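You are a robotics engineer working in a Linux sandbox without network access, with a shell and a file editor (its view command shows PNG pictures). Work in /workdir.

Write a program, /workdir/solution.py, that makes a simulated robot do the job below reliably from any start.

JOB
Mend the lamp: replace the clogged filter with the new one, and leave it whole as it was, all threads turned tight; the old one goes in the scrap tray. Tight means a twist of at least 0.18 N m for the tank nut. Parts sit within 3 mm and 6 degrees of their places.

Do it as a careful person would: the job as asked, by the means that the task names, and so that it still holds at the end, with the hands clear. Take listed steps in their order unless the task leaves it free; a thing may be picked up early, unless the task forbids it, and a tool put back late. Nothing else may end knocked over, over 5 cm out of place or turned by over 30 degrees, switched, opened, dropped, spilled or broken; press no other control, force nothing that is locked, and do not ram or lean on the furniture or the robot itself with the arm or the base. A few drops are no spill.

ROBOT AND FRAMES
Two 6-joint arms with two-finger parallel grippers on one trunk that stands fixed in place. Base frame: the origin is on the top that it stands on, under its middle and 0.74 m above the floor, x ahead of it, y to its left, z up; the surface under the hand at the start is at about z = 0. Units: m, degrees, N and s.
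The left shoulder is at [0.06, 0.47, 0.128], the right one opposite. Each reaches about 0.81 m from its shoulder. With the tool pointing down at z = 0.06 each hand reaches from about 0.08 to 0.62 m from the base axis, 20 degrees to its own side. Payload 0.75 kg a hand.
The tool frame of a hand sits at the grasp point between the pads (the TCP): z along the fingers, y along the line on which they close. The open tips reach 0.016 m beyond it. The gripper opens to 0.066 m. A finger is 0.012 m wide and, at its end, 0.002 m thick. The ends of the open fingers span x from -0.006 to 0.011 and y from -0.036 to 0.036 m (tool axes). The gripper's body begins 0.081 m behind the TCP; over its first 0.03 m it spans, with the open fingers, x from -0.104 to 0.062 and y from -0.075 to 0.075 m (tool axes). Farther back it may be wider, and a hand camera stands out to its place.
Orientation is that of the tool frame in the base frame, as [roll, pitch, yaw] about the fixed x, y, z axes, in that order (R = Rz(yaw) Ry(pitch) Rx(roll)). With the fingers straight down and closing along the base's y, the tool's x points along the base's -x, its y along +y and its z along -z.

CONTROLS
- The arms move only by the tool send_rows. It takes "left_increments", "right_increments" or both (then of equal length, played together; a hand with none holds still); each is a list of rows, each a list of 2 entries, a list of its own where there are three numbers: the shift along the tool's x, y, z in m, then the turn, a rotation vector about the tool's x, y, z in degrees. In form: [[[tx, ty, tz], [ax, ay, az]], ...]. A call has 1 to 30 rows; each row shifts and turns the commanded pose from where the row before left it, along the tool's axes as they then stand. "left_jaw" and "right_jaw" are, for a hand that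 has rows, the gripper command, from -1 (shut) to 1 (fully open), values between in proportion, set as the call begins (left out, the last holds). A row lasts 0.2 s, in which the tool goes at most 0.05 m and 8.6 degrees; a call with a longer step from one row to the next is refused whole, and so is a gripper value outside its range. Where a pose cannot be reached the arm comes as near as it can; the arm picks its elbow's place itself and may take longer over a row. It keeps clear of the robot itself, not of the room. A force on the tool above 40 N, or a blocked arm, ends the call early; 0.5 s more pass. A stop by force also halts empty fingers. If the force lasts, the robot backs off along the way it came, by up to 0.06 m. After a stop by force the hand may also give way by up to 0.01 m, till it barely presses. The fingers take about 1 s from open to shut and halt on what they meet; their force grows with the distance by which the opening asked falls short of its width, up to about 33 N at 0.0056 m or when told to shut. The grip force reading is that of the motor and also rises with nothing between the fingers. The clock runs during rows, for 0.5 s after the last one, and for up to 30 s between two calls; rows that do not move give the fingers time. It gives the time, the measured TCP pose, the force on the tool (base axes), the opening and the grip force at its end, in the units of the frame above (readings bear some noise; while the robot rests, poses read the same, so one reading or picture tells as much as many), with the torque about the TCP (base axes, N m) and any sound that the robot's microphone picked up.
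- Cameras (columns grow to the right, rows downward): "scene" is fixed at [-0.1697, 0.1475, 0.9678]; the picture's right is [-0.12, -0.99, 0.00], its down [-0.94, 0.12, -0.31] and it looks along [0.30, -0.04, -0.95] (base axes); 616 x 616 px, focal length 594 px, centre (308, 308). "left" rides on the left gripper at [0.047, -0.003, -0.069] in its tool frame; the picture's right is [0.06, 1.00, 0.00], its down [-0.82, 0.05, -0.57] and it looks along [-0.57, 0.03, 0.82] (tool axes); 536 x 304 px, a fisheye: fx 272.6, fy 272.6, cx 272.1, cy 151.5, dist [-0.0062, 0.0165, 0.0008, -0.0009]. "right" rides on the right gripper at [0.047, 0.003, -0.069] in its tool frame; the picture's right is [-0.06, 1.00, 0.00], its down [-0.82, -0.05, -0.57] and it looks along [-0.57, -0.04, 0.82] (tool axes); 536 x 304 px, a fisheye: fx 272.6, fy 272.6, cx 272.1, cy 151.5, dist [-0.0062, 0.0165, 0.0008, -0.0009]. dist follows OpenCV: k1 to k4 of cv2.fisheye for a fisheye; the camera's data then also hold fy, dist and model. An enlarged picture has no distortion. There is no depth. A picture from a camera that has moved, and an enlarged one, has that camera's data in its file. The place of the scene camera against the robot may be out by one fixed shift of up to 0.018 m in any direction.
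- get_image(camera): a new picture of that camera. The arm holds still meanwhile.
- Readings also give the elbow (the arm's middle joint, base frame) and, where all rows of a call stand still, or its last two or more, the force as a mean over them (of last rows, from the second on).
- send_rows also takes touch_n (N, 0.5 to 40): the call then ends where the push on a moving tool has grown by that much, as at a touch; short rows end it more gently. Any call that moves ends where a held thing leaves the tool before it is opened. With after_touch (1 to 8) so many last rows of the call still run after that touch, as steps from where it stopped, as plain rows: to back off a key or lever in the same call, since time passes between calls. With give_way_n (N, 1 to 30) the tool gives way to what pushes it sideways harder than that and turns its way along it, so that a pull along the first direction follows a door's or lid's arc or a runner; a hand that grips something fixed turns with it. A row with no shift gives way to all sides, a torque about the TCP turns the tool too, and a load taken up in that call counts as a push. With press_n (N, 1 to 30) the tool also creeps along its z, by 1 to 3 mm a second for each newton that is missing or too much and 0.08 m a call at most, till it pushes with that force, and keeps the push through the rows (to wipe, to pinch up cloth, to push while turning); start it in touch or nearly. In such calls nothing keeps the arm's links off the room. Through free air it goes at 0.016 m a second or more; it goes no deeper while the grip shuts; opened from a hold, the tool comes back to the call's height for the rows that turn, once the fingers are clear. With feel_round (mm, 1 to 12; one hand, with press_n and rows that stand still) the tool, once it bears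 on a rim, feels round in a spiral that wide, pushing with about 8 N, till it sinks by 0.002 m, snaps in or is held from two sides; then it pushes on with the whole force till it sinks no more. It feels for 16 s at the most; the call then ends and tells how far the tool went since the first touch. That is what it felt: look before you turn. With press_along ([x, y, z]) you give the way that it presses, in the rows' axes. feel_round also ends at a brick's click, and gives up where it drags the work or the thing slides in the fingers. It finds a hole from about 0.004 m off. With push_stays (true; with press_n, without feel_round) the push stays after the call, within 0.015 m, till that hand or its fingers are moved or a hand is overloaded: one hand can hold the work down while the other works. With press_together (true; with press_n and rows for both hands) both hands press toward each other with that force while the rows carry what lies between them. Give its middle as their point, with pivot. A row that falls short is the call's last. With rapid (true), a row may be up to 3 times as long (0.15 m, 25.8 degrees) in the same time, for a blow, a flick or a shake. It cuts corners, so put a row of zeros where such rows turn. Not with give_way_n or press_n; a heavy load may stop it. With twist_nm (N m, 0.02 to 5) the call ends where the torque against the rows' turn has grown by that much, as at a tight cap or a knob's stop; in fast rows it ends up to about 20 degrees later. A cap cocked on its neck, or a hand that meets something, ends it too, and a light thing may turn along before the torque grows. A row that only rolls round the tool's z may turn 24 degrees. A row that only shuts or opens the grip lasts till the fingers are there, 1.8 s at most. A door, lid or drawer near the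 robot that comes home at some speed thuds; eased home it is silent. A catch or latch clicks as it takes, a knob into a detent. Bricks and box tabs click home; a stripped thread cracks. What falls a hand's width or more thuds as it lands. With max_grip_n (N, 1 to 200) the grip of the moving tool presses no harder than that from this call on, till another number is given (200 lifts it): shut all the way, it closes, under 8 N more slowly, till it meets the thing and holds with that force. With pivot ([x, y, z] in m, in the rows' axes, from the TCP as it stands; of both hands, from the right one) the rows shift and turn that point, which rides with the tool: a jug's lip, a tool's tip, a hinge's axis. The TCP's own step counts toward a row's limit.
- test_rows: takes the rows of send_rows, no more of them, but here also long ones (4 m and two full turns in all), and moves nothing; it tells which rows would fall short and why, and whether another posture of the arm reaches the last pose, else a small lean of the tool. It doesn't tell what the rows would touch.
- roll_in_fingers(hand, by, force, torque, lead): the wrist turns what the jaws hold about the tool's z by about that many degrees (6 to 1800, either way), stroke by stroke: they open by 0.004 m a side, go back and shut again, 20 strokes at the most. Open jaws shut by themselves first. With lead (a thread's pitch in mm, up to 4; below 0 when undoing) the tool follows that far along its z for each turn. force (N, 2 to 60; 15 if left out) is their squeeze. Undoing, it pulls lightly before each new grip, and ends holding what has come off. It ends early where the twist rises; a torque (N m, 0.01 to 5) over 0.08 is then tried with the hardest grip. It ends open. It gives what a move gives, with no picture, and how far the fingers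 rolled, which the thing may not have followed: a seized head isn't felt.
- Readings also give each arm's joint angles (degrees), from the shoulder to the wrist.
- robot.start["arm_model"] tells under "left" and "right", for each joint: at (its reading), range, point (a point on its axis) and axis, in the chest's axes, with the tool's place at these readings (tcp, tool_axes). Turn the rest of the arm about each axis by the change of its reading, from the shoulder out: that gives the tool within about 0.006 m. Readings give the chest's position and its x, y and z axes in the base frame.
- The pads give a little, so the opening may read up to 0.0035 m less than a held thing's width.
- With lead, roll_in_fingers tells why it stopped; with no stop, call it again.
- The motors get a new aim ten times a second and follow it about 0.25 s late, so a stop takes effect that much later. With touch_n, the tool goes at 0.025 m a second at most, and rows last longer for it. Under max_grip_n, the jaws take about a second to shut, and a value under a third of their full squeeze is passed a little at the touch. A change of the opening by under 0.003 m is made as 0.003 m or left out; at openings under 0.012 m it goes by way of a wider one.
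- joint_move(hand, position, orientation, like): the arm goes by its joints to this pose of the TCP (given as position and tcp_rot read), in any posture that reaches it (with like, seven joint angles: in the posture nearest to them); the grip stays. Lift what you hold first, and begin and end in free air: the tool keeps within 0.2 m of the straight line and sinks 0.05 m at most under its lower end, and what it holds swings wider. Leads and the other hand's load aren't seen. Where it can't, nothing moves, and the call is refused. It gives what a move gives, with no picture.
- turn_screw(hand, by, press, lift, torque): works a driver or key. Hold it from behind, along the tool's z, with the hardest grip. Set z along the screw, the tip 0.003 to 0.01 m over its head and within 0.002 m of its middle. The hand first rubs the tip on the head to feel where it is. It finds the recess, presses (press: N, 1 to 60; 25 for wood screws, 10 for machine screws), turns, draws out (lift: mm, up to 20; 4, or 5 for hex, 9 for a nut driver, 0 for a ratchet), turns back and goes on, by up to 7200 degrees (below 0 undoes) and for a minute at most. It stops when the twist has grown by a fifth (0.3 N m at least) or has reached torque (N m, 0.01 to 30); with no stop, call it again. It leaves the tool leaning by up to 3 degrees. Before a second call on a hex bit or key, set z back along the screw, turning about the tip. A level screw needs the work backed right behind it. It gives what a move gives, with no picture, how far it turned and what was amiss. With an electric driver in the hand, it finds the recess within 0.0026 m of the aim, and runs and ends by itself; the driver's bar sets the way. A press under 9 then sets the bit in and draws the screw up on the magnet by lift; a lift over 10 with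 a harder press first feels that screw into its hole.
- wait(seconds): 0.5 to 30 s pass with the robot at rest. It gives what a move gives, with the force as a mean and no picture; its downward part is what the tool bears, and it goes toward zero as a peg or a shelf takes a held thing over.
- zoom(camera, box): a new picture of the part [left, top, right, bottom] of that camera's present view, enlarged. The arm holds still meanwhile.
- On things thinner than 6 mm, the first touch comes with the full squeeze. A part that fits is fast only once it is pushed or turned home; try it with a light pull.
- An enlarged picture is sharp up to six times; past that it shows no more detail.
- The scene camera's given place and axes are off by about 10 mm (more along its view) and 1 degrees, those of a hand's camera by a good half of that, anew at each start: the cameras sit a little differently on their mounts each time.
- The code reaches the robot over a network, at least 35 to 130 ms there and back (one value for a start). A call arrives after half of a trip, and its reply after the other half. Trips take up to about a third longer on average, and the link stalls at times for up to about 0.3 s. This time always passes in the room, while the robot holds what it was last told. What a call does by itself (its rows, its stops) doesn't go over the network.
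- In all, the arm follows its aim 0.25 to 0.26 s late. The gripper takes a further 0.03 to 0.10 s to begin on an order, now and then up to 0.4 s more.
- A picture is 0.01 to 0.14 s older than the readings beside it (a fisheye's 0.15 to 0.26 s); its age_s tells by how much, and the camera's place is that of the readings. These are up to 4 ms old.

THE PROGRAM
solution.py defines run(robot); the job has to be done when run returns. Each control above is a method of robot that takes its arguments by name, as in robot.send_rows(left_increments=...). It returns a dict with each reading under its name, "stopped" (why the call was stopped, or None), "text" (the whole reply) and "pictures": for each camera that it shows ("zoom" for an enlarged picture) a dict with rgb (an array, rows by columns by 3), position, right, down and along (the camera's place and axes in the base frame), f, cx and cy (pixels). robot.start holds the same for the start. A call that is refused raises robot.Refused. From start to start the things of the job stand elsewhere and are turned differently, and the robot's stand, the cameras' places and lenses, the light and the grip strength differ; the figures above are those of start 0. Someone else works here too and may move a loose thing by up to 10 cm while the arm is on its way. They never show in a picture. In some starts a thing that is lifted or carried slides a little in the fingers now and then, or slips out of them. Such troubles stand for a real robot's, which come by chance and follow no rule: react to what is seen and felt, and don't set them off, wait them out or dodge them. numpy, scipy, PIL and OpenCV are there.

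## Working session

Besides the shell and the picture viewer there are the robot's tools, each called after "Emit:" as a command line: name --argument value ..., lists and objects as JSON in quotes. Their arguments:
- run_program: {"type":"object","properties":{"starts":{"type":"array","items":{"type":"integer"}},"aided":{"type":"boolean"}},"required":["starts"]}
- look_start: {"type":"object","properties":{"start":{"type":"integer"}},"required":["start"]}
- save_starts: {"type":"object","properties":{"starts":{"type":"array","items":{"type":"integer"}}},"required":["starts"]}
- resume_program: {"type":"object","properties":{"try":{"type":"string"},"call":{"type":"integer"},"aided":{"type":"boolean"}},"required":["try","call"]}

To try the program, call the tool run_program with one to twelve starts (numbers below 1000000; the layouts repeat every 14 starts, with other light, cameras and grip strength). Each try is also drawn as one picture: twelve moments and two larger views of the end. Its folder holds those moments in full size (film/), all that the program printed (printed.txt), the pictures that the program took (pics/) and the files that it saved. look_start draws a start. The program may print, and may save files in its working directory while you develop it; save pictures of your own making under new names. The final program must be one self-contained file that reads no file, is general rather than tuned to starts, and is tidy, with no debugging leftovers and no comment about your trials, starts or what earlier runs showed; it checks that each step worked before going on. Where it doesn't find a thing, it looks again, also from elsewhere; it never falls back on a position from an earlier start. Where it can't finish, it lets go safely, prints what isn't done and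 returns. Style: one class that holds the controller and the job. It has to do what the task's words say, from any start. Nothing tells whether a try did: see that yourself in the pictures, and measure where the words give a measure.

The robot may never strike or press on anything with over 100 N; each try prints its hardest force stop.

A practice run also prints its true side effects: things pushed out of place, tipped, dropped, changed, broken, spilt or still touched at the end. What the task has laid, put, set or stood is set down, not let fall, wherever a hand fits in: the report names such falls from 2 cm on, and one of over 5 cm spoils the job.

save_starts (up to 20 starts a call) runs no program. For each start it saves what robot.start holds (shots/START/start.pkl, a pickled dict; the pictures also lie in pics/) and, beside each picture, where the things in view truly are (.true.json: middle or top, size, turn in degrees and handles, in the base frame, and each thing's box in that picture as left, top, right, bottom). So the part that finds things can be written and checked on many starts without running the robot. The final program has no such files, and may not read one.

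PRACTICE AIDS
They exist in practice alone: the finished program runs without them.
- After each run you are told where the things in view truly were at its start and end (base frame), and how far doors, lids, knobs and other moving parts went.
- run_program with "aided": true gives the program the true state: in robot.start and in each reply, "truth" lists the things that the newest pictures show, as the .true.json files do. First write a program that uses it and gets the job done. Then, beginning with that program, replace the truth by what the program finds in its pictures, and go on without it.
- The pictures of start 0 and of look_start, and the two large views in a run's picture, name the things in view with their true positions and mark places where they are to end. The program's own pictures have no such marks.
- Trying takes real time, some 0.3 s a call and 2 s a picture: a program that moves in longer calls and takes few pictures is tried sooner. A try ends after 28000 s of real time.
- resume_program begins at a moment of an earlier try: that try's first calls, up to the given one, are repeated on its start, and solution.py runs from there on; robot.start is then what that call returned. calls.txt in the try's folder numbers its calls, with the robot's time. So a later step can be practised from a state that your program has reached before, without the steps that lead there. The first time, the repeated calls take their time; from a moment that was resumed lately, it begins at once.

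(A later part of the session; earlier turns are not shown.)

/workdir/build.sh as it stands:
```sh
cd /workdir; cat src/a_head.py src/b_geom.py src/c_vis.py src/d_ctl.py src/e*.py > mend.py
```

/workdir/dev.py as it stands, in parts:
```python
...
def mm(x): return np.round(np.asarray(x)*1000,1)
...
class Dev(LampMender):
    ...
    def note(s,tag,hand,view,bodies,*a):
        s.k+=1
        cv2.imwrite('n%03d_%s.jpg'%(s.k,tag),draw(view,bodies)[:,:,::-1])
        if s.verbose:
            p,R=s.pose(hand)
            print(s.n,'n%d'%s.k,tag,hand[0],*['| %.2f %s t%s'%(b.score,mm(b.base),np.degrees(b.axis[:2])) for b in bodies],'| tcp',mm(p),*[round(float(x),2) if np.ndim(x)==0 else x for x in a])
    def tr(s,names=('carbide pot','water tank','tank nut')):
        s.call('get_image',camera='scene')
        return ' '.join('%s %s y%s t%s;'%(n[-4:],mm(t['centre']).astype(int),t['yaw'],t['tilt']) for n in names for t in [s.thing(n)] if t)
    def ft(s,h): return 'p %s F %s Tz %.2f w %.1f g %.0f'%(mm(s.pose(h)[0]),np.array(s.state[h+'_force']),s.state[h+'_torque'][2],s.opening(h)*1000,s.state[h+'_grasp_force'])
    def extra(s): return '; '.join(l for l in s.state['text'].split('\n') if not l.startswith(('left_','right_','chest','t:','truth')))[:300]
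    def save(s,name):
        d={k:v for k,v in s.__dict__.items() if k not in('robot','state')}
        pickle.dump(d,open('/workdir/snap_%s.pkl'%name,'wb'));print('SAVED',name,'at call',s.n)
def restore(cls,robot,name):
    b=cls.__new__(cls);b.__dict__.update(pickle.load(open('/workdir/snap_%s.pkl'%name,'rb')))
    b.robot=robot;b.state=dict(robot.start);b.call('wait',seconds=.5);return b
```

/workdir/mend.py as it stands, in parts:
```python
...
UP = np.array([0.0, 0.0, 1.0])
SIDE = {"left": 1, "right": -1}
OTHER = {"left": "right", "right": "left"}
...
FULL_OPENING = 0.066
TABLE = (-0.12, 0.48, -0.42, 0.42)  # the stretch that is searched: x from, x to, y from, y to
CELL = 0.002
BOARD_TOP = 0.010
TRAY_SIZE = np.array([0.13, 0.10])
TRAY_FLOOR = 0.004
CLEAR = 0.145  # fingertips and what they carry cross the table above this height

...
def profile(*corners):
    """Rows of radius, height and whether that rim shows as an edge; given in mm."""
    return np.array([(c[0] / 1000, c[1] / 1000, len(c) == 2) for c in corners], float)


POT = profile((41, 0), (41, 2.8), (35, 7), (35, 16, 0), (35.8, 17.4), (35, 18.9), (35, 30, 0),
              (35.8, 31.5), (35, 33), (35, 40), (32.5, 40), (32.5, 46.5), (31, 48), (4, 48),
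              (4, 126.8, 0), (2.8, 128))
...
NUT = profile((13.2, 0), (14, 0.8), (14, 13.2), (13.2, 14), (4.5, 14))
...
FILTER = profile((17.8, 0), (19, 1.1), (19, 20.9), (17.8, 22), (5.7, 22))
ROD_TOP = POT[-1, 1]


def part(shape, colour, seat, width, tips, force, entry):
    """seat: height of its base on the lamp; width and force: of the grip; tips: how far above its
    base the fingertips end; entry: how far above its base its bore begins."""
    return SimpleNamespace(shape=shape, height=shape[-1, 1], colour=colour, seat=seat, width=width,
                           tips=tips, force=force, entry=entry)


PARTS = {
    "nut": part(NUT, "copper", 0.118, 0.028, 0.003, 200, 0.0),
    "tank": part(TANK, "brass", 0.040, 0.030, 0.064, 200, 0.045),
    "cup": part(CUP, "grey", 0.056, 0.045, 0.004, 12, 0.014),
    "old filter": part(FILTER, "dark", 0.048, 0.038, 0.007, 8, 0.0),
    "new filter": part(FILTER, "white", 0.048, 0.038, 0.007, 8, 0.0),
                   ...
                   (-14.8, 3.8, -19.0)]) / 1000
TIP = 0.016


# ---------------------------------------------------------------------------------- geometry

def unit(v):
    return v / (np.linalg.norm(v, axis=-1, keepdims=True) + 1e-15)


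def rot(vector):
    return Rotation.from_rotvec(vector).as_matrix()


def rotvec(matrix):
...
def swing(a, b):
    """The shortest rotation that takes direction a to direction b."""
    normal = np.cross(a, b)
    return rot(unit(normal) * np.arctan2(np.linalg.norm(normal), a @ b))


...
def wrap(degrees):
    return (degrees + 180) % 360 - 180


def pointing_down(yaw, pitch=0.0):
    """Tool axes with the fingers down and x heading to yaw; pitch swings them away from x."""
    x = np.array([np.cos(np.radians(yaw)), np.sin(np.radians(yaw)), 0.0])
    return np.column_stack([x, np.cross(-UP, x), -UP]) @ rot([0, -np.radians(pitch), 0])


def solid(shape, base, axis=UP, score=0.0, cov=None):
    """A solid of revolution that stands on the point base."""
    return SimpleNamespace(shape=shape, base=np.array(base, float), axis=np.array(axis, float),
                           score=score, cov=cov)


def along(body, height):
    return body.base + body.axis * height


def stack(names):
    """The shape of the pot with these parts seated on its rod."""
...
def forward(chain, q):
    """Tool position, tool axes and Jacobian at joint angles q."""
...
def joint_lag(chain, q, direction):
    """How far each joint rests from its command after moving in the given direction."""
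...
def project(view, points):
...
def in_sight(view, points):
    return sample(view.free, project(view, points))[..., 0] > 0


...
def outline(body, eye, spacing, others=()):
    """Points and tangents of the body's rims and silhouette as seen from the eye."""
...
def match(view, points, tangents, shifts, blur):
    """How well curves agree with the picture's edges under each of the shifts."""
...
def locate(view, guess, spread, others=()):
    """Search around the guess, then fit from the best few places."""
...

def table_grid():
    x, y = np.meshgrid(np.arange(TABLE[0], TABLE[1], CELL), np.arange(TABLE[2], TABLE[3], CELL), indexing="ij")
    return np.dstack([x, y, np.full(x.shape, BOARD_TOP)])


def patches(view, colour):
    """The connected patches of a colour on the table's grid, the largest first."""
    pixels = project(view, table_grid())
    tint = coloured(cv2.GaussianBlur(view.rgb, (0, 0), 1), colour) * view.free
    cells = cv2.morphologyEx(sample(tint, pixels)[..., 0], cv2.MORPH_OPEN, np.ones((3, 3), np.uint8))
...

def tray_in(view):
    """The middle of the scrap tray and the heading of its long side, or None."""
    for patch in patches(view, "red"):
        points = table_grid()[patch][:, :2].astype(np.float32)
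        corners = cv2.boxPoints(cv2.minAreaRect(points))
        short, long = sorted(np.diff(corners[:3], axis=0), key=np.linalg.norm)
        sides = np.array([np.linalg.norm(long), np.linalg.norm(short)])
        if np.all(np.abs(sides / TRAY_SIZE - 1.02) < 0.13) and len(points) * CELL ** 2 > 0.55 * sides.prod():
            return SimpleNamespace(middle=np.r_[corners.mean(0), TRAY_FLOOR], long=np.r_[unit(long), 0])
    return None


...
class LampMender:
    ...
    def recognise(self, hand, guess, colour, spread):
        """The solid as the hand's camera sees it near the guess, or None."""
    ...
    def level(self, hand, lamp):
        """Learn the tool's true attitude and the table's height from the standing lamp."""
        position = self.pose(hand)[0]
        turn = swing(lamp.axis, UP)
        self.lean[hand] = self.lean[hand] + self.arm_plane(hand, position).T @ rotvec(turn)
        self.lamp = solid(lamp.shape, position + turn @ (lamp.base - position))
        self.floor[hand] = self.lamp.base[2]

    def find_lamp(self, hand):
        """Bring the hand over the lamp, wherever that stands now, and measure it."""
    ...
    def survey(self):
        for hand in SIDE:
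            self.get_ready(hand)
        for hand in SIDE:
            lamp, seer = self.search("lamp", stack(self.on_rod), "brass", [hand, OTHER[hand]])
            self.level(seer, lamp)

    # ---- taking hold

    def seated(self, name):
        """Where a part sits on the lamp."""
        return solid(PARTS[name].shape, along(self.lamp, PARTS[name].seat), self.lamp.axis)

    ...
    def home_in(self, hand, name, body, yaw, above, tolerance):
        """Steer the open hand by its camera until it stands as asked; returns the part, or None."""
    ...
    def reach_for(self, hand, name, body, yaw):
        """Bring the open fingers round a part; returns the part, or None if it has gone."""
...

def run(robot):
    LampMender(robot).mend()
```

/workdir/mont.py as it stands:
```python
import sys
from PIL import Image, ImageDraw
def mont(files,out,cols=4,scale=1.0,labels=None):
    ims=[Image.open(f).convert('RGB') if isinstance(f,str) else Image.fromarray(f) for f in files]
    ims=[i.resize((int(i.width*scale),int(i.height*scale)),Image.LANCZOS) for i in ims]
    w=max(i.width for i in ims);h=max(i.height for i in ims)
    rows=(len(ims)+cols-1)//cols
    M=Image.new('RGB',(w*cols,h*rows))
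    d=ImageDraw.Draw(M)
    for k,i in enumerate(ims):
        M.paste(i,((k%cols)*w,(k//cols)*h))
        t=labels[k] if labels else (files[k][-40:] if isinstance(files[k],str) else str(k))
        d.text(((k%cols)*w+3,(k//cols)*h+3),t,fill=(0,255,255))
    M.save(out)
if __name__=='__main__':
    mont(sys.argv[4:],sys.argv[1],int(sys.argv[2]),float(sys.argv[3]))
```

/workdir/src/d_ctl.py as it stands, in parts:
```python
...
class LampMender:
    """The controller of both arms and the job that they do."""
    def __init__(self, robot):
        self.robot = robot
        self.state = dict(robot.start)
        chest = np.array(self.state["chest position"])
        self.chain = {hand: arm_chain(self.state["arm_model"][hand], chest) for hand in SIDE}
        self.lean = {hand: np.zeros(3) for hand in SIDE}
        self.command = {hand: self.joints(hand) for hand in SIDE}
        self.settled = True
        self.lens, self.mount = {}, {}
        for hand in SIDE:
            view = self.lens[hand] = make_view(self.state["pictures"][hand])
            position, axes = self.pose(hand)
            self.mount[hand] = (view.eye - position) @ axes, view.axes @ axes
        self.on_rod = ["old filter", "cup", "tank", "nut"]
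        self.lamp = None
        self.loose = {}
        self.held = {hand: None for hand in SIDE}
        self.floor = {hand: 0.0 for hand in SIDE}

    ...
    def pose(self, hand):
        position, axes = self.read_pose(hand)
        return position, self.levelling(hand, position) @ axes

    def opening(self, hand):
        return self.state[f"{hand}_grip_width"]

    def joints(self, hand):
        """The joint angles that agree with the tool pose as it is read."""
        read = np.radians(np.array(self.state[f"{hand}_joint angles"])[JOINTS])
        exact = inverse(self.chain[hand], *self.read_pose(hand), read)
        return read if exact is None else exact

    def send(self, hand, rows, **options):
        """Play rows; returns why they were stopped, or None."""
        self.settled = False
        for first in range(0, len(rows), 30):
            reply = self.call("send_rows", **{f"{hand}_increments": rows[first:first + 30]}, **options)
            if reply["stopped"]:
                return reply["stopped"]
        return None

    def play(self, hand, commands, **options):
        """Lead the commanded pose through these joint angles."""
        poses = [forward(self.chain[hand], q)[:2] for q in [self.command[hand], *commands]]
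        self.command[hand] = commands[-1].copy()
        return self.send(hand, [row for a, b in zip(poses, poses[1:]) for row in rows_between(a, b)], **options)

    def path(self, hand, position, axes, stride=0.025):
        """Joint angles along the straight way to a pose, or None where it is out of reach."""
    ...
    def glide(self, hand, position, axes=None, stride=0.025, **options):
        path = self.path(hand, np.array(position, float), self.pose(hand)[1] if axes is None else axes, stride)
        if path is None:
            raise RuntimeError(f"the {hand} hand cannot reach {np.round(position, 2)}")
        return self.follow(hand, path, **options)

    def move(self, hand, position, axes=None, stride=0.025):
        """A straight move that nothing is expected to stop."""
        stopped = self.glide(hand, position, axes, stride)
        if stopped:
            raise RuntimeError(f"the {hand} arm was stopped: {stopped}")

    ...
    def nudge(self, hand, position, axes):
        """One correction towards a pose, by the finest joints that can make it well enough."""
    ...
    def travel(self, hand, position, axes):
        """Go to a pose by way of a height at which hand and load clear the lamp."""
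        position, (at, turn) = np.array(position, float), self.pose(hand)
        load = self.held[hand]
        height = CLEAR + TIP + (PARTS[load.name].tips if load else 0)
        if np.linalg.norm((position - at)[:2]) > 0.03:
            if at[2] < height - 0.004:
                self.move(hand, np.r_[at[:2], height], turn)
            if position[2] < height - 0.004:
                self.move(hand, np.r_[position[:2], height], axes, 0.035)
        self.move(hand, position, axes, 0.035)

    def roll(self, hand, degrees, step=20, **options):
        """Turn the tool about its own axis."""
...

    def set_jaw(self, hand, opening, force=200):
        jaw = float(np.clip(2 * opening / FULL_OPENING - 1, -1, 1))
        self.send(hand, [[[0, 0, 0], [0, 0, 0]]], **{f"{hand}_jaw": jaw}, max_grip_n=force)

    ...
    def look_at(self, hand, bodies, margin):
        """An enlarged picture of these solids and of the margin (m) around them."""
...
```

View /workdir/m1.png

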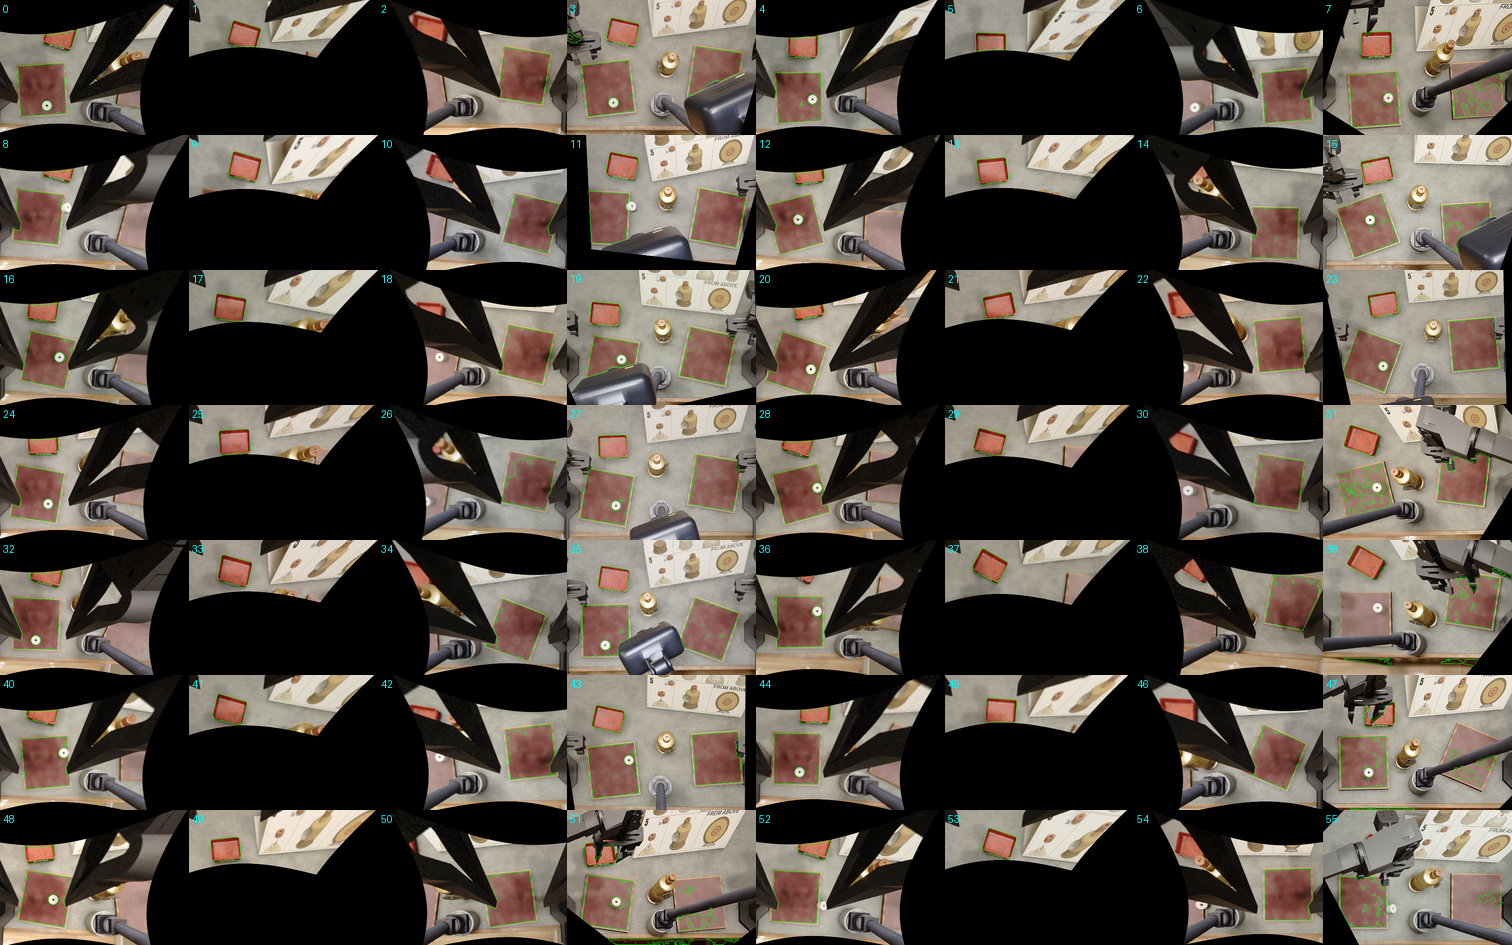

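```bash
cd /workdir && python3 - <<'E'
import re
p='src/a_head.py';s=open(p).read()
s=s.replace('"nut": part(NUT, "copper", 0.118, 0.028, 0.003, 200, 0.0)','"nut": part(NUT, "copper", 0.118, 0.028, 0.004, 200, 0.0)')
s=s.replace('''ROD_TOP = POT[-1, 1]
''','''ROD_TOP = POT[-1, 1]
REFLECTOR = profile((8.6, 0, 0), (19.3, 5.25, 0), (25.1, 10.5))
REFLECTOR_AT = (0.036, 0.0311)  # out from the tank's axis, and above its base
''')
s=s.replace('''TIP = 0.016
''','''TIP = 0.016

# Points on the outside of a hand, in the tool frame: fingers, their links, and the body.
HULL = np.array([(x, y, z) for xs, half, z in (((-0.006, 0.011), 0.038, TIP), ((-0.018, 0.018), 0.055, -0.03),
                                               ((-0.104, -0.05, 0, 0.065), 0.075, -0.075))
                 for x in xs for y in np.linspace(-half, half, 5)])
TRUNK_RADIUS = 0.03
FRONT = 0.29  # the hands stay behind this x where they have the choice


class Setback(RuntimeError):
    """A step went wrong in a way that another attempt may mend."""
''')
open(p,'w').write(s)
p='src/c_vis.py';s=open(p).read()
s=s.replace('''def table_grid():
    x, y = np.meshgrid(np.arange(TABLE[0], TABLE[1], CELL), np.arange(TABLE[2], TABLE[3], CELL), indexing="ij")
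    return np.dstack([x, y, np.full(x.shape, BOARD_TOP)])


def patches(view, colour):
    """The connected patches of a colour on the table's grid, the largest first."""
    pixels = project(view, table_grid())
''','''def reflector(tank, heading):
    out = swing(UP, tank.axis) @ rot(UP * np.radians(heading))[:, 0]
    return solid(REFLECTOR, along(tank, REFLECTOR_AT[1]) + out * REFLECTOR_AT[0], out)


def heading_in(view, tank):
    """Which way the tank's reflector faces (degrees), and how well it is seen."""
    headings, scores = np.arange(0, 360, 2), []
    for heading in headings:
        points, tangents = outline(reflector(tank, heading), view.eye, 0.002, [tank])
        keep = in_sight(view, points) if len(points) else np.zeros(0, bool)
        scores.append(match(view, points[keep], tangents[keep], np.zeros((1, 3)), 1.5)[0] * keep.sum() / 80)
    return float(headings[np.argmax(scores)]), max(scores)


def table_grid(height):
    x, y = np.meshgrid(np.arange(TABLE[0], TABLE[1], CELL), np.arange(TABLE[2], TABLE[3], CELL), indexing="ij")
    return np.dstack([x, y, np.full(x.shape, height)])


def patches(view, colour, height):
    """The connected patches of a colour on the table's grid, the largest first."""
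    pixels = project(view, table_grid(height))
''')
i=s.index('def tray_in')
s=s[:i]+'''def tray_in(view, floor):
    """The middle of the scrap tray and the heading of its long side, or None."""
    for patch in patches(view, "red", floor + TRAY_RIM):
        points = table_grid(0)[patch][:, :2].astype(np.float32)
        corners = cv2.boxPoints(cv2.minAreaRect(points))
        short, long = sorted(np.diff(corners[:3], axis=0), key=np.linalg.norm)
        sides = np.array([np.linalg.norm(long), np.linalg.norm(short)])
        if np.all(np.abs(sides / TRAY_SIZE - 1.03) < 0.2) and len(points) * CELL ** 2 > 0.55 * sides.prod():
            return SimpleNamespace(middle=np.r_[corners.mean(0), floor + TRAY_FLOOR], long=np.r_[unit(long), 0])
    return None

'''
open(p,'w').write(s)
p='src/a_head.py';s=open(p).read()
s=s.replace('TRAY_FLOOR = 0.004','TRAY_FLOOR = 0.004\nTRAY_RIM = 0.022');open(p,'w').write(s)

p='src/d_ctl.py';s=open(p).read()
s=s.replace('''            if reply["stopped"]:
                return reply["stopped"]
''','''            load = self.held[hand]
            if load and self.opening(hand) < load.width - 0.006:
                raise Setback(f"the {load.name} slipped out of the fingers")
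            if reply["stopped"]:
                return reply["stopped"]
''')
s=s.replace('raise RuntimeError(f"the {hand} arm was stopped: {stopped}")','raise Setback(f"the {hand} arm was stopped: {stopped}")')
s=s.replace('''    def set_jaw(self''','''    def bear_down(self, hand, effort):
        """Push the tool down with shoulder and elbow, by some 15 N for an effort of one.
        Returns the commands of these joints that take the push away again."""
        chain, q, command = self.chain[hand], self.joints(hand), self.command[hand].copy()
        down = -np.sign(forward(chain, q)[2][2, 1:3])
        relaxed = command[1:3].copy()
        command[1:3] = q[1:3] - joint_lag(chain, q, np.r_[0, down, 0, 0, 0])[1:3]
        command[1:3] += effort * np.radians([0.9, 1.3]) * down
        self.play(hand, [command])
        return relaxed

    def ease_off(self, hand, relaxed):
        """End the push and the wrist's twist."""
        command = self.command[hand].copy()
        command[1:3], command[5] = relaxed, self.joints(hand)[5]
        self.play(hand, [command])

    def set_jaw(self''')
s=s.replace('''        self.loose = {}
''','''        self.loose = {}
        self.heading = None
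''')
open(p,'w').write(s)

p='src/e_job.py';s=open(p).read()
s=s[:s.index('def run(robot)')].rstrip('\n')+'\n\n'
s=s.replace('''            self.level(seer, lamp)
''','''            self.level(seer, lamp)
        for hand in SIDE:
            self.level(hand, self.find_lamp(hand))
''')
open(p,'w').write(s)
E
cat > src/f_hold.py <<'E'
    def in_hand(self, hand):
        """Where the part that the hand holds is now."""
        (position, axes), load = self.pose(hand), self.held[hand]
        return solid(PARTS[load.name].shape, position + axes @ load.base, axes @ load.axis)

    def grasp(self, hand, name, body):
        piece = PARTS[name]
        self.set_jaw(hand, 0, piece.force)
        if not -0.007 < self.opening(hand) - piece.width < 0.003:
            raise Setback(f"the fingers missed the {name}")
        position, axes = self.pose(hand)
        self.held[hand] = SimpleNamespace(name=name, width=self.opening(hand), axis=body.axis @ axes,
                                          base=(body.base - position) @ axes * [1, 0, 1])

    def check_hold(self, hand):
        """Measure how the part lies between the fingers."""
        guess = self.in_hand(hand)
        view = self.look_at(hand, [guess], 0.006)
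        body = locate(view, guess, (0.002, 0.002, 3))
        self.note("hold", hand, view, [body], (body.base - guess.base) * 1000)
        if body.score > 0.3:
            (position, axes), load = self.pose(hand), self.held[hand]
            load.base, load.axis = (body.base - position) @ axes, body.axis @ axes

    def release(self, hand):
        width, self.held[hand] = PARTS[self.held[hand].name].width, None
        self.set_jaw(hand, min(width + 0.016, FULL_OPENING))

    def carry_pose(self, hand, base, yaw):
        """The tool pose at which the held part stands upright on this point."""
        load, axes = self.held[hand], pointing_down(yaw)
        axes = swing(axes @ load.axis, UP) @ axes
        return base - axes @ load.base, axes

    # ---- on the rod

    def post(self, watcher, bearing):
        """The pose from which a hand watches the rod; bearing turns it from the side to the front."""
        yaw = SIDE[watcher] * (90 - bearing)
        out = rot(UP * np.radians(yaw))[:, 0]
        return np.r_[self.lamp.base[:2], self.floor[watcher] + 0.14] + 0.17 * out, pointing_down(yaw, 45)

    def start_watch(self, watcher, bearing, cover=None):
        """Post the watching hand; returns the lamp as it sees it."""
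        self.travel(watcher, *self.post(watcher, bearing))
        guess = solid(stack(self.on_rod), np.r_[self.lamp.base[:2], self.floor[watcher]])
        lamp = self.recognise(watcher, guess, "brass", (0.012, 0.008, 3))
        if not lamp:
            raise Setback("the lamp is not where it was")
        return lamp

    def watch(self, hand, rest, misfit, spread):
        """The held part's misfit as the other hand sees it, and the lamp.  A misfit holds the
        sideways offset from the rod, the height on the lamp and the tilt against the rod."""
        piece, watcher = PARTS[self.held[hand].name], OTHER[hand]
        lamp = solid(stack([name for name in self.on_rod if PARTS[name] is not piece]), rest.base, rest.axis)
        axis = unit(rest.axis + np.r_[misfit[3:], 0])
        body = solid(piece.shape, along(rest, misfit[2]) + np.r_[misfit[:2], 0], axis)
        view = self.look_at(watcher, [lamp, body], 0.004 + 2 * spread)
        body = locate(view, body, (spread, spread, 2.5))
        lamp = locate(view, lamp, (0.002, 0.002, 1.5), [body])
        height = (body.base - lamp.base) @ lamp.axis
        seen = np.r_[(body.base - along(lamp, height))[:2], height, (body.axis - lamp.axis)[:2]]
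        self.note("watch", watcher, view, [lamp, body], seen[:3] * 1000, np.degrees(seen[3:]))
        return seen, lamp, body, unit(body.base - view.eye)

    def shift_load(self, hand, change, **options):
        """Move the held part by this change of its misfit; returns the change that was read."""
        before, (position, axes) = self.in_hand(hand), self.pose(hand)
        turn = swing(before.axis, unit(before.axis + np.r_[change[3:], 0]))
        goal = before.base + change[:3] + turn @ (position - before.base), turn @ axes
        if np.linalg.norm(change[:3]) < 0.004:
            self.nudge(hand, *goal)
        else:
            self.glide(hand, *goal, stride=0.005, **options)
        after = self.in_hand(hand)
        return np.r_[after.base - before.base, (after.axis - before.axis)[:2]]

    # ---- the nut

    def stroke(self, hand, nut, degrees, effort, **options):
        """Grip the nut, hold the lamp down by it and turn; returns why the turn stopped."""
        self.grasp(hand, "nut", nut)
        relaxed = self.bear_down(hand, effort)
        stopped = self.roll(hand, degrees, **options)
        self.note("stroke", hand, None, [])
        self.ease_off(hand, relaxed)
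        return stopped

    def go_back(self, hand, nut, yaw):
        """Let go of the nut and stand ready for the next stroke."""
        self.release(hand)
        x = self.pose(hand)[1][:, 0]
        self.roll(hand, wrap(np.degrees(np.arctan2(x[1], x[0])) - yaw), 23)
        nut = self.home_in(hand, "nut", nut, yaw, 0.0, 0.0007)
        if not nut:
            raise Setback("the nut is not to be seen on the rod")
        return nut

    def height_on_lamp(self, body):
        return (body.base - self.lamp.base) @ self.lamp.axis

E
cat > src/z_run.py <<'E'

def run(robot):
    LampMender(robot).mend()
E
echo 'cd /workdir; cat src/*.py > mend.py' > build.sh; sh build.sh
python3 - <<'E'
p='/workdir/dev.py';s=open(p).read()
s=s.replace('''        s.k+=1
''','''        if view is None:
            if s.verbose: print(s.n,tag,hand[0],s.ft(hand),*a,s.extra())
            return
        s.k+=1
''')
open(p,'w').write(s)
E
cat > solution.py <<'E'
import sys
sys.path.insert(0,'/workdir')
from dev import *
def run(robot):
    b=Dev(robot);b.verbose=False;b.survey();h='right'
    print(b.n,'floor',b.floor,{k:np.degrees(v) for k,v in b.lean.items()})
    b.find_lamp(h);b.verbose=True
    rest=b.start_watch('left',0);b.verbose=False
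    nut=b.reach_for(h,'nut',b.seated('nut'),120);h0=b.height_on_lamp(nut)
    print(b.tr())
    for i in range(18):
        n=b.n;b.stroke(h,nut,-120,.6 if i==0 else .3);nut=b.go_back(h,nut,120)
        print(i,b.n-n,'rise',mm(b.height_on_lamp(nut)-h0),'%.2f'%nut.score,b.tr(['carbide pot','tank nut']))
    b.rest,b.nut,b.h0=rest,nut,h0;b.save('free%d'%(b.lamp.base[1]*1000))
E
```

```text
(no output)
```

Emit:
run_program --starts '[0,5]' --aided true

```text
start 0: the program ran to its end; ended at 304 s after 319 calls; force stops 0; side effects: none; picture: runs/024_start0/film.png
truly, at the start (base frame, m): carbide pot middle [0.166, -0.025, 0.064], turned -160.0 degrees; filter middle [0.009, 0.206, 0.021], turned -47.0 degrees; water tank middle [0.164, -0.02, 0.079], turned -160.0 degrees; tank nut middle [0.166, -0.025, 0.125], turned -160.0 degrees; scrap tray top [0.317, 0.166, 0.004], turned -103.0 degrees; carbide lamp leaflet middle [0.424, -0.16, 0.133], turned -83.0 degrees; scrap tray middle [0.317, 0.166, 0.011], turned -103.0 degrees; carbide lamp parts board middle [0.134, -0.235, 0.005], turned -99.0 degrees; carbide lamp parts board middle [0.076, 0.23, 0.005], turned -83.0 degrees
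truly, at the end (base frame, m): carbide pot middle [0.165, -0.026, 0.064], turned -157.0 degrees; filter middle [0.009, 0.206, 0.021], turned -47.0 degrees; water tank middle [0.163, -0.021, 0.079], turned -157.0 degrees; tank nut middle [0.165, -0.026, 0.132], turned -167.0 degrees; scrap tray top [0.317, 0.166, 0.004], turned -103.0 degrees; carbide lamp parts board middle [0.076, 0.23, 0.005], turned -83.0 degrees; scrap tray middle [0.317, 0.166, 0.011], turned -103.0 degrees; carbide lamp parts board middle [0.134, -0.235, 0.005], turned -99.0 degrees; carbide lamp leaflet middle [0.424, -0.16, 0.133], turned -83.0 degrees
38 floor {'left': np.float64(-8.27410614550328e-05), 'right': np.float64(0.00017793777135055588)} {'left': array([-0.6, -1.4,  0. ]), 'right': array([1.9, 1.4, 0. ])}
45 n6 recognise l | 0.55 [161.9 -27.    1.7] t[-1.4  1.4] | tcp [162.4 150.2 138.3] 0.97
 pot [166 -25  64] y-160.0 t0; tank [164 -20  79] y-160.0 t0;  nut [166 -25 125] y-160.0 t0;
0 11 rise 0.4 0.67  pot [165 -25  64] y-159.0 t0;  nut [165 -25 125] y-45.0 t0;
1 8 rise 0.7 0.67  pot [165 -26  64] y-159.0 t0;  nut [165 -26 126] y74.0 t0;
2 27 rise 1.1 0.63  pot [165 -26  64] y-159.0 t0;  nut [165 -26 126] y-166.0 t0;
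3 14 rise 1.5 0.66  pot [165 -26  64] y-159.0 t0;  nut [165 -26 127] y-46.0 t0;
4 8 rise 2.0 0.67  pot [165 -26  64] y-159.0 t0;  nut [165 -26 127] y74.0 t0;
5 14 rise 2.4 0.68  pot [165 -26  64] y-159.0 t0;  nut [165 -26 127] y-166.0 t0;
6 20 rise 2.8 0.68  pot [165 -26  64] y-159.0 t0;  nut [165 -26 128] y-47.0 t0;
7 17 rise 3.2 0.66  pot [165 -26  64] y-159.0 t0;  nut [165 -26 128] y73.0 t0;
8 8 rise 3.6 0.68  pot [165 -26  64] y-159.0 t0;  nut [165 -26 129] y-167.0 t0;
9 8 rise 4.1 0.69  pot [165 -26  64] y-159.0 t0;  nut [165 -26 129] y-47.0 t0;
10 8 rise 4.5 0.66  pot [165 -26  64] y-159.0 t0;  nut [165 -26 130] y72.0 t0;
11 8 rise 4.9 0.69  pot [165 -26  64] y-159.0 t0;  nut [165 -26 130] y-168.0 t0;
12 27 rise 5.3 0.68  pot [165 -25  64] y-159.0 t0;  nut [165 -25 130] y-48.0 t0;
13 11 rise 5.8 0.67  pot [165 -25  64] y-159.0 t0;  nut [165 -25 131] y72.0 t0;
14 8 rise 6.1 0.69  pot [165 -25  64] y-158.0 t0;  nut [165 -25 131] y-168.0 t0;
15 11 rise 6.6 0.69  pot [165 -26  64] y-158.0 t0;  nut [165 -26 132] y-48.0 t0;
16 11 rise 7.1 0.67  pot [165 -26  64] y-158.0 t0;  nut [165 -26 132] y72.0 t0;
17 20 rise 7.4 0.67  pot [165 -26  64] y-157.0 t0;  nut [165 -26 132] y-167.0 t0;
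SAVED free-20 at call 319

start 5: the program ran to its end; ended at 300 s after 294 calls; force stops 0; side effects: none; picture: runs/024_start5/film.png
truly, at the start (base frame, m): carbide pot middle [0.156, -0.057, 0.064], turned -87.0 degrees; filter middle [0.013, 0.145, 0.021], turned 134.0 degrees; water tank middle [0.151, -0.057, 0.079], turned -87.0 degrees; tank nut middle [0.156, -0.057, 0.125], turned -87.0 degrees; scrap tray top [0.246, 0.193, 0.004], turned -89.0 degrees; carbide lamp leaflet middle [0.328, -0.187, 0.133], turned -88.0 degrees; scrap tray middle [0.246, 0.193, 0.011], turned -89.0 degrees; carbide lamp parts board middle [0.017, 0.2, 0.005], turned -86.0 degrees; carbide lamp parts board middle [0.06, -0.242, 0.005], turned -86.0 degrees
truly, at the end (base frame, m): carbide pot middle [0.155, -0.058, 0.064], turned -86.0 degrees; filter middle [0.013, 0.145, 0.021], turned 134.0 degrees; water tank middle [0.15, -0.059, 0.079], turned -85.0 degrees; tank nut middle [0.155, -0.058, 0.132], turned -96.0 degrees; scrap tray top [0.246, 0.193, 0.004], turned -89.0 degrees; scrap tray middle [0.246, 0.193, 0.011], turned -89.0 degrees; carbide lamp leaflet middle [0.328, -0.187, 0.133], turned -88.0 degrees; carbide lamp parts board middle [0.017, 0.2, 0.005], turned -86.0 degrees; carbide lamp parts board middle [0.06, -0.242, 0.005], turned -86.0 degrees
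39 floor {'left': np.float64(-0.007618297118198641), 'right': np.float64(0.0011500166994301009)} {'left': array([-4.3, -3.8,  0. ]), 'right': array([-2. , -2.6,  0. ])}
46 n6 recognise l | 0.58 [143.9 -56.9  -7.3] t[1.2 1.6] | tcp [160.4 103.5 130.4] 1.0
 pot [156 -57  64] y-87.0 t0; tank [151 -57  79] y-87.0 t0;  nut [156 -57 125] y-87.0 t0;
0 23 rise 0.2 0.60  pot [156 -57  64] y-86.0 t0;  nut [156 -57 125] y32.0 t0;
1 11 rise 0.7 0.57  pot [156 -57  64] y-86.0 t0;  nut [156 -57 126] y152.0 t0;
2 11 rise 1.1 0.56  pot [156 -57  64] y-86.0 t0;  nut [156 -57 126] y-88.0 t0;
3 11 rise 1.5 0.60  pot [156 -57  64] y-86.0 t0;  nut [156 -57 127] y32.0 t0;
4 8 rise 2.0 0.57  pot [156 -57  64] y-86.0 t0;  nut [156 -57 127] y152.0 t0;
5 8 rise 2.5 0.62  pot [156 -58  64] y-86.0 t0;  nut [156 -58 127] y-88.0 t0;
6 8 rise 3.6 0.35  pot [155 -58  64] y-86.0 t0;  nut [155 -58 128] y32.0 t0;
7 17 rise 3.4 0.59  pot [155 -58  64] y-86.0 t0;  nut [155 -58 128] y151.0 t0;
8 17 rise 3.9 0.60  pot [155 -58  64] y-86.0 t0;  nut [155 -58 129] y-89.0 t0;
9 11 rise 4.3 0.60  pot [155 -58  64] y-86.0 t0;  nut [155 -58 129] y31.0 t0;
10 8 rise 4.8 0.62  pot [155 -58  64] y-86.0 t0;  nut [155 -58 130] y150.0 t0;
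11 17 rise 5.4 0.61  pot [155 -58  64] y-86.0 t0;  nut [155 -58 130] y-91.0 t0;
12 8 rise 5.8 0.61  pot [155 -58  64] y-86.0 t0;  nut [155 -58 130] y29.0 t0;
13 8 rise 6.2 0.58  pot [155 -58  64] y-86.0 t0;  nut [155 -58 131] y148.0 t0;
14 14 rise 6.5 0.59  pot [155 -58  64] y-86.0 t0;  nut [155 -58 131] y-93.0 t0;
15 17 rise 7.0 0.59  pot [155 -58  64] y-86.0 t0;  nut [155 -58 132] y26.0 t0;
16 8 rise 7.3 0.59  pot [155 -58  64] y-86.0 t0;  nut [155 -58 132] y145.0 t0;
17 8 rise 7.7 0.60  pot [155 -58  64] y-86.0 t0;  nut [155 -58 132] y-96.0 t0;
SAVED free-69 at call 294
```

```bash
cd /workdir && ls src snap_* && cat > solution.py <<'E'
import sys
sys.path.insert(0,'/workdir')
from dev import *
def run(robot):
    b=restore(Dev,robot,'free-20' if robot.start['right_position'][1]>-.045 else 'free-69');h='right';b.verbose=True
    nut=b.nut
    for i in range(4):
        b.stroke(h,nut,-120,.3);b.check_hold(h)
        m=np.array([0,0,.126,0,0]);m,lamp,body,s=b.watch(h,b.rest,m,.003)
        d=b.shift_load(h,np.array([0,0,.005,0,0]));print('moved',mm(d[:3]),b.ft(h))
        m2,lamp2,body2,s=b.watch(h,b.rest,m+d,.003);print(b.tr())
        if m2[2]-m[2]>.002: break
        d=b.shift_load(h,-d);print('moved',mm(d[:3]),b.ft(h))
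        b.verbose=False;nut=b.go_back(h,nut,120);b.verbose=True;print('rise',mm(b.height_on_lamp(nut)-b.h0))
    d=b.shift_load(h,np.array([0,0,.008,0,0]));m=m2+d
    m,lamp,body,s=b.watch(h,b.rest,m,.003);print(b.tr())
    rest=b.start_watch('left',35)
    m,lamp,body,s=b.watch(h,rest,m,.003)
    b.m=m;b.rest=rest;b.save('off%d'%(b.lamp.base[1]*1000))
E
```

```text
snap_free-20.pkl
snap_free-69.pkl
snap_nut-2.pkl
snap_nut-7.pkl

src:
a_head.py
b_geom.py
c_vis.py
d_ctl.py
e_job.py
f_hold.py
z_run.py
```

Emit:
resume_program --try "024_start0" --call 319 --aided true

```text
start 0: the program ran to its end; ended at 322 s after 22 calls; force stops 0; side effects: cb nut is still touched; picture: runs/025_start0/film.png
truly, at the start (base frame, m): carbide pot middle [0.166, -0.025, 0.064], turned -160.0 degrees; filter middle [0.009, 0.206, 0.021], turned -47.0 degrees; water tank middle [0.164, -0.02, 0.079], turned -160.0 degrees; tank nut middle [0.166, -0.025, 0.125], turned -160.0 degrees; scrap tray top [0.317, 0.166, 0.004], turned -103.0 degrees; carbide lamp leaflet middle [0.424, -0.16, 0.133], turned -83.0 degrees; scrap tray middle [0.317, 0.166, 0.011], turned -103.0 degrees; carbide lamp parts board middle [0.134, -0.235, 0.005], turned -99.0 degrees; carbide lamp parts board middle [0.076, 0.23, 0.005], turned -83.0 degrees
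truly, at the end (base frame, m): carbide pot middle [0.165, -0.026, 0.064], turned -157.0 degrees; filter middle [0.009, 0.206, 0.021], turned -47.0 degrees; water tank middle [0.163, -0.021, 0.079], turned -157.0 degrees; tank nut middle [0.164, -0.026, 0.145], turned -47.0 degrees; scrap tray top [0.317, 0.166, 0.004], turned -103.0 degrees; scrap tray middle [0.317, 0.166, 0.011], turned -103.0 degrees; carbide lamp parts board middle [0.076, 0.23, 0.005], turned -83.0 degrees; carbide lamp parts board middle [0.134, -0.235, 0.005], turned -99.0 degrees; carbide lamp leaflet middle [0.424, -0.16, 0.133], turned -83.0 degrees
323 stroke r p [162.6 -19.6 145.1] F [-0.9  1.  10.2] Tz -0.01 w 26.2 g 33 right joints allow a turn about the tool's z of: [150.0, -190.0]
326 n61 hold r | 0.67 [162.3 -19.9 125.1] t[0.7 0.2] | tcp [162.5 -19.7 145.1] [-0.1 -0.3  0.3]
327 n62 watch l | 0.51 [160.7 -27.4   1.7] t[-1.3  1.4] | 0.55 [157.8 -24.8 127.1] t[-1.2  1.2] | tcp [162.1 150.5 137.4] [ -0.1  -0.5 125.4] [ 0.1 -0.2]
moved [-0.9 -0.5  3.4] p [161.7 -20.1 148.5] F [ 0.1  1.2 -7.3] Tz 0.00 w 26.2 g 33
330 n63 watch l | 0.51 [160.7 -27.5   1.8] t[-1.3  1.5] | 0.61 [157.  -25.6 130.7] t[-0.9  1.4] | tcp [162.1 150.5 137.4] [ -0.9  -1.4 129. ] [ 0.4 -0. ]
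 pot [165 -26  64] y-157.0 t0; tank [163 -21  79] y-157.0 t0;  nut [164 -26 136] y-47.0 t1;
334 n64 watch l | 0.51 [160.8 -27.5   1.8] t[-1.3  1.5] | 0.56 [156.6 -25.5 139.2] t[-0.6 -0.3] | tcp [162.1 150.5 137.4] [ -1.   -1.6 137.4] [ 0.7 -1.7]
 pot [165 -26  64] y-157.0 t0; tank [163 -21  79] y-157.0 t0;  nut [164 -26 145] y-47.0 t1;
340 n65 recognise l | 0.56 [160.9 -27.    6.2] t[-0.6  3.2] | tcp [259.3 117.4 142.6] 0.98
341 n66 watch l | 0.59 [160.8 -27.    6.2] t[-0.6  3.2] | 0.60 [157.2 -20.6 143.7] t[-0.2  2.5] | tcp [259.3 117.4 142.6] [ -2.2  -1.2 137.7] [ 0.4 -0.7]
SAVED off-20 at call 341
```

```bash
cd /workdir && d=runs/025_start0; python3 mont.py m1.png 3 0.8 $d/n061_hold.jpg $d/n064_watch.jpg $d/n066_watch.jpg
```

```text
(no output)
```

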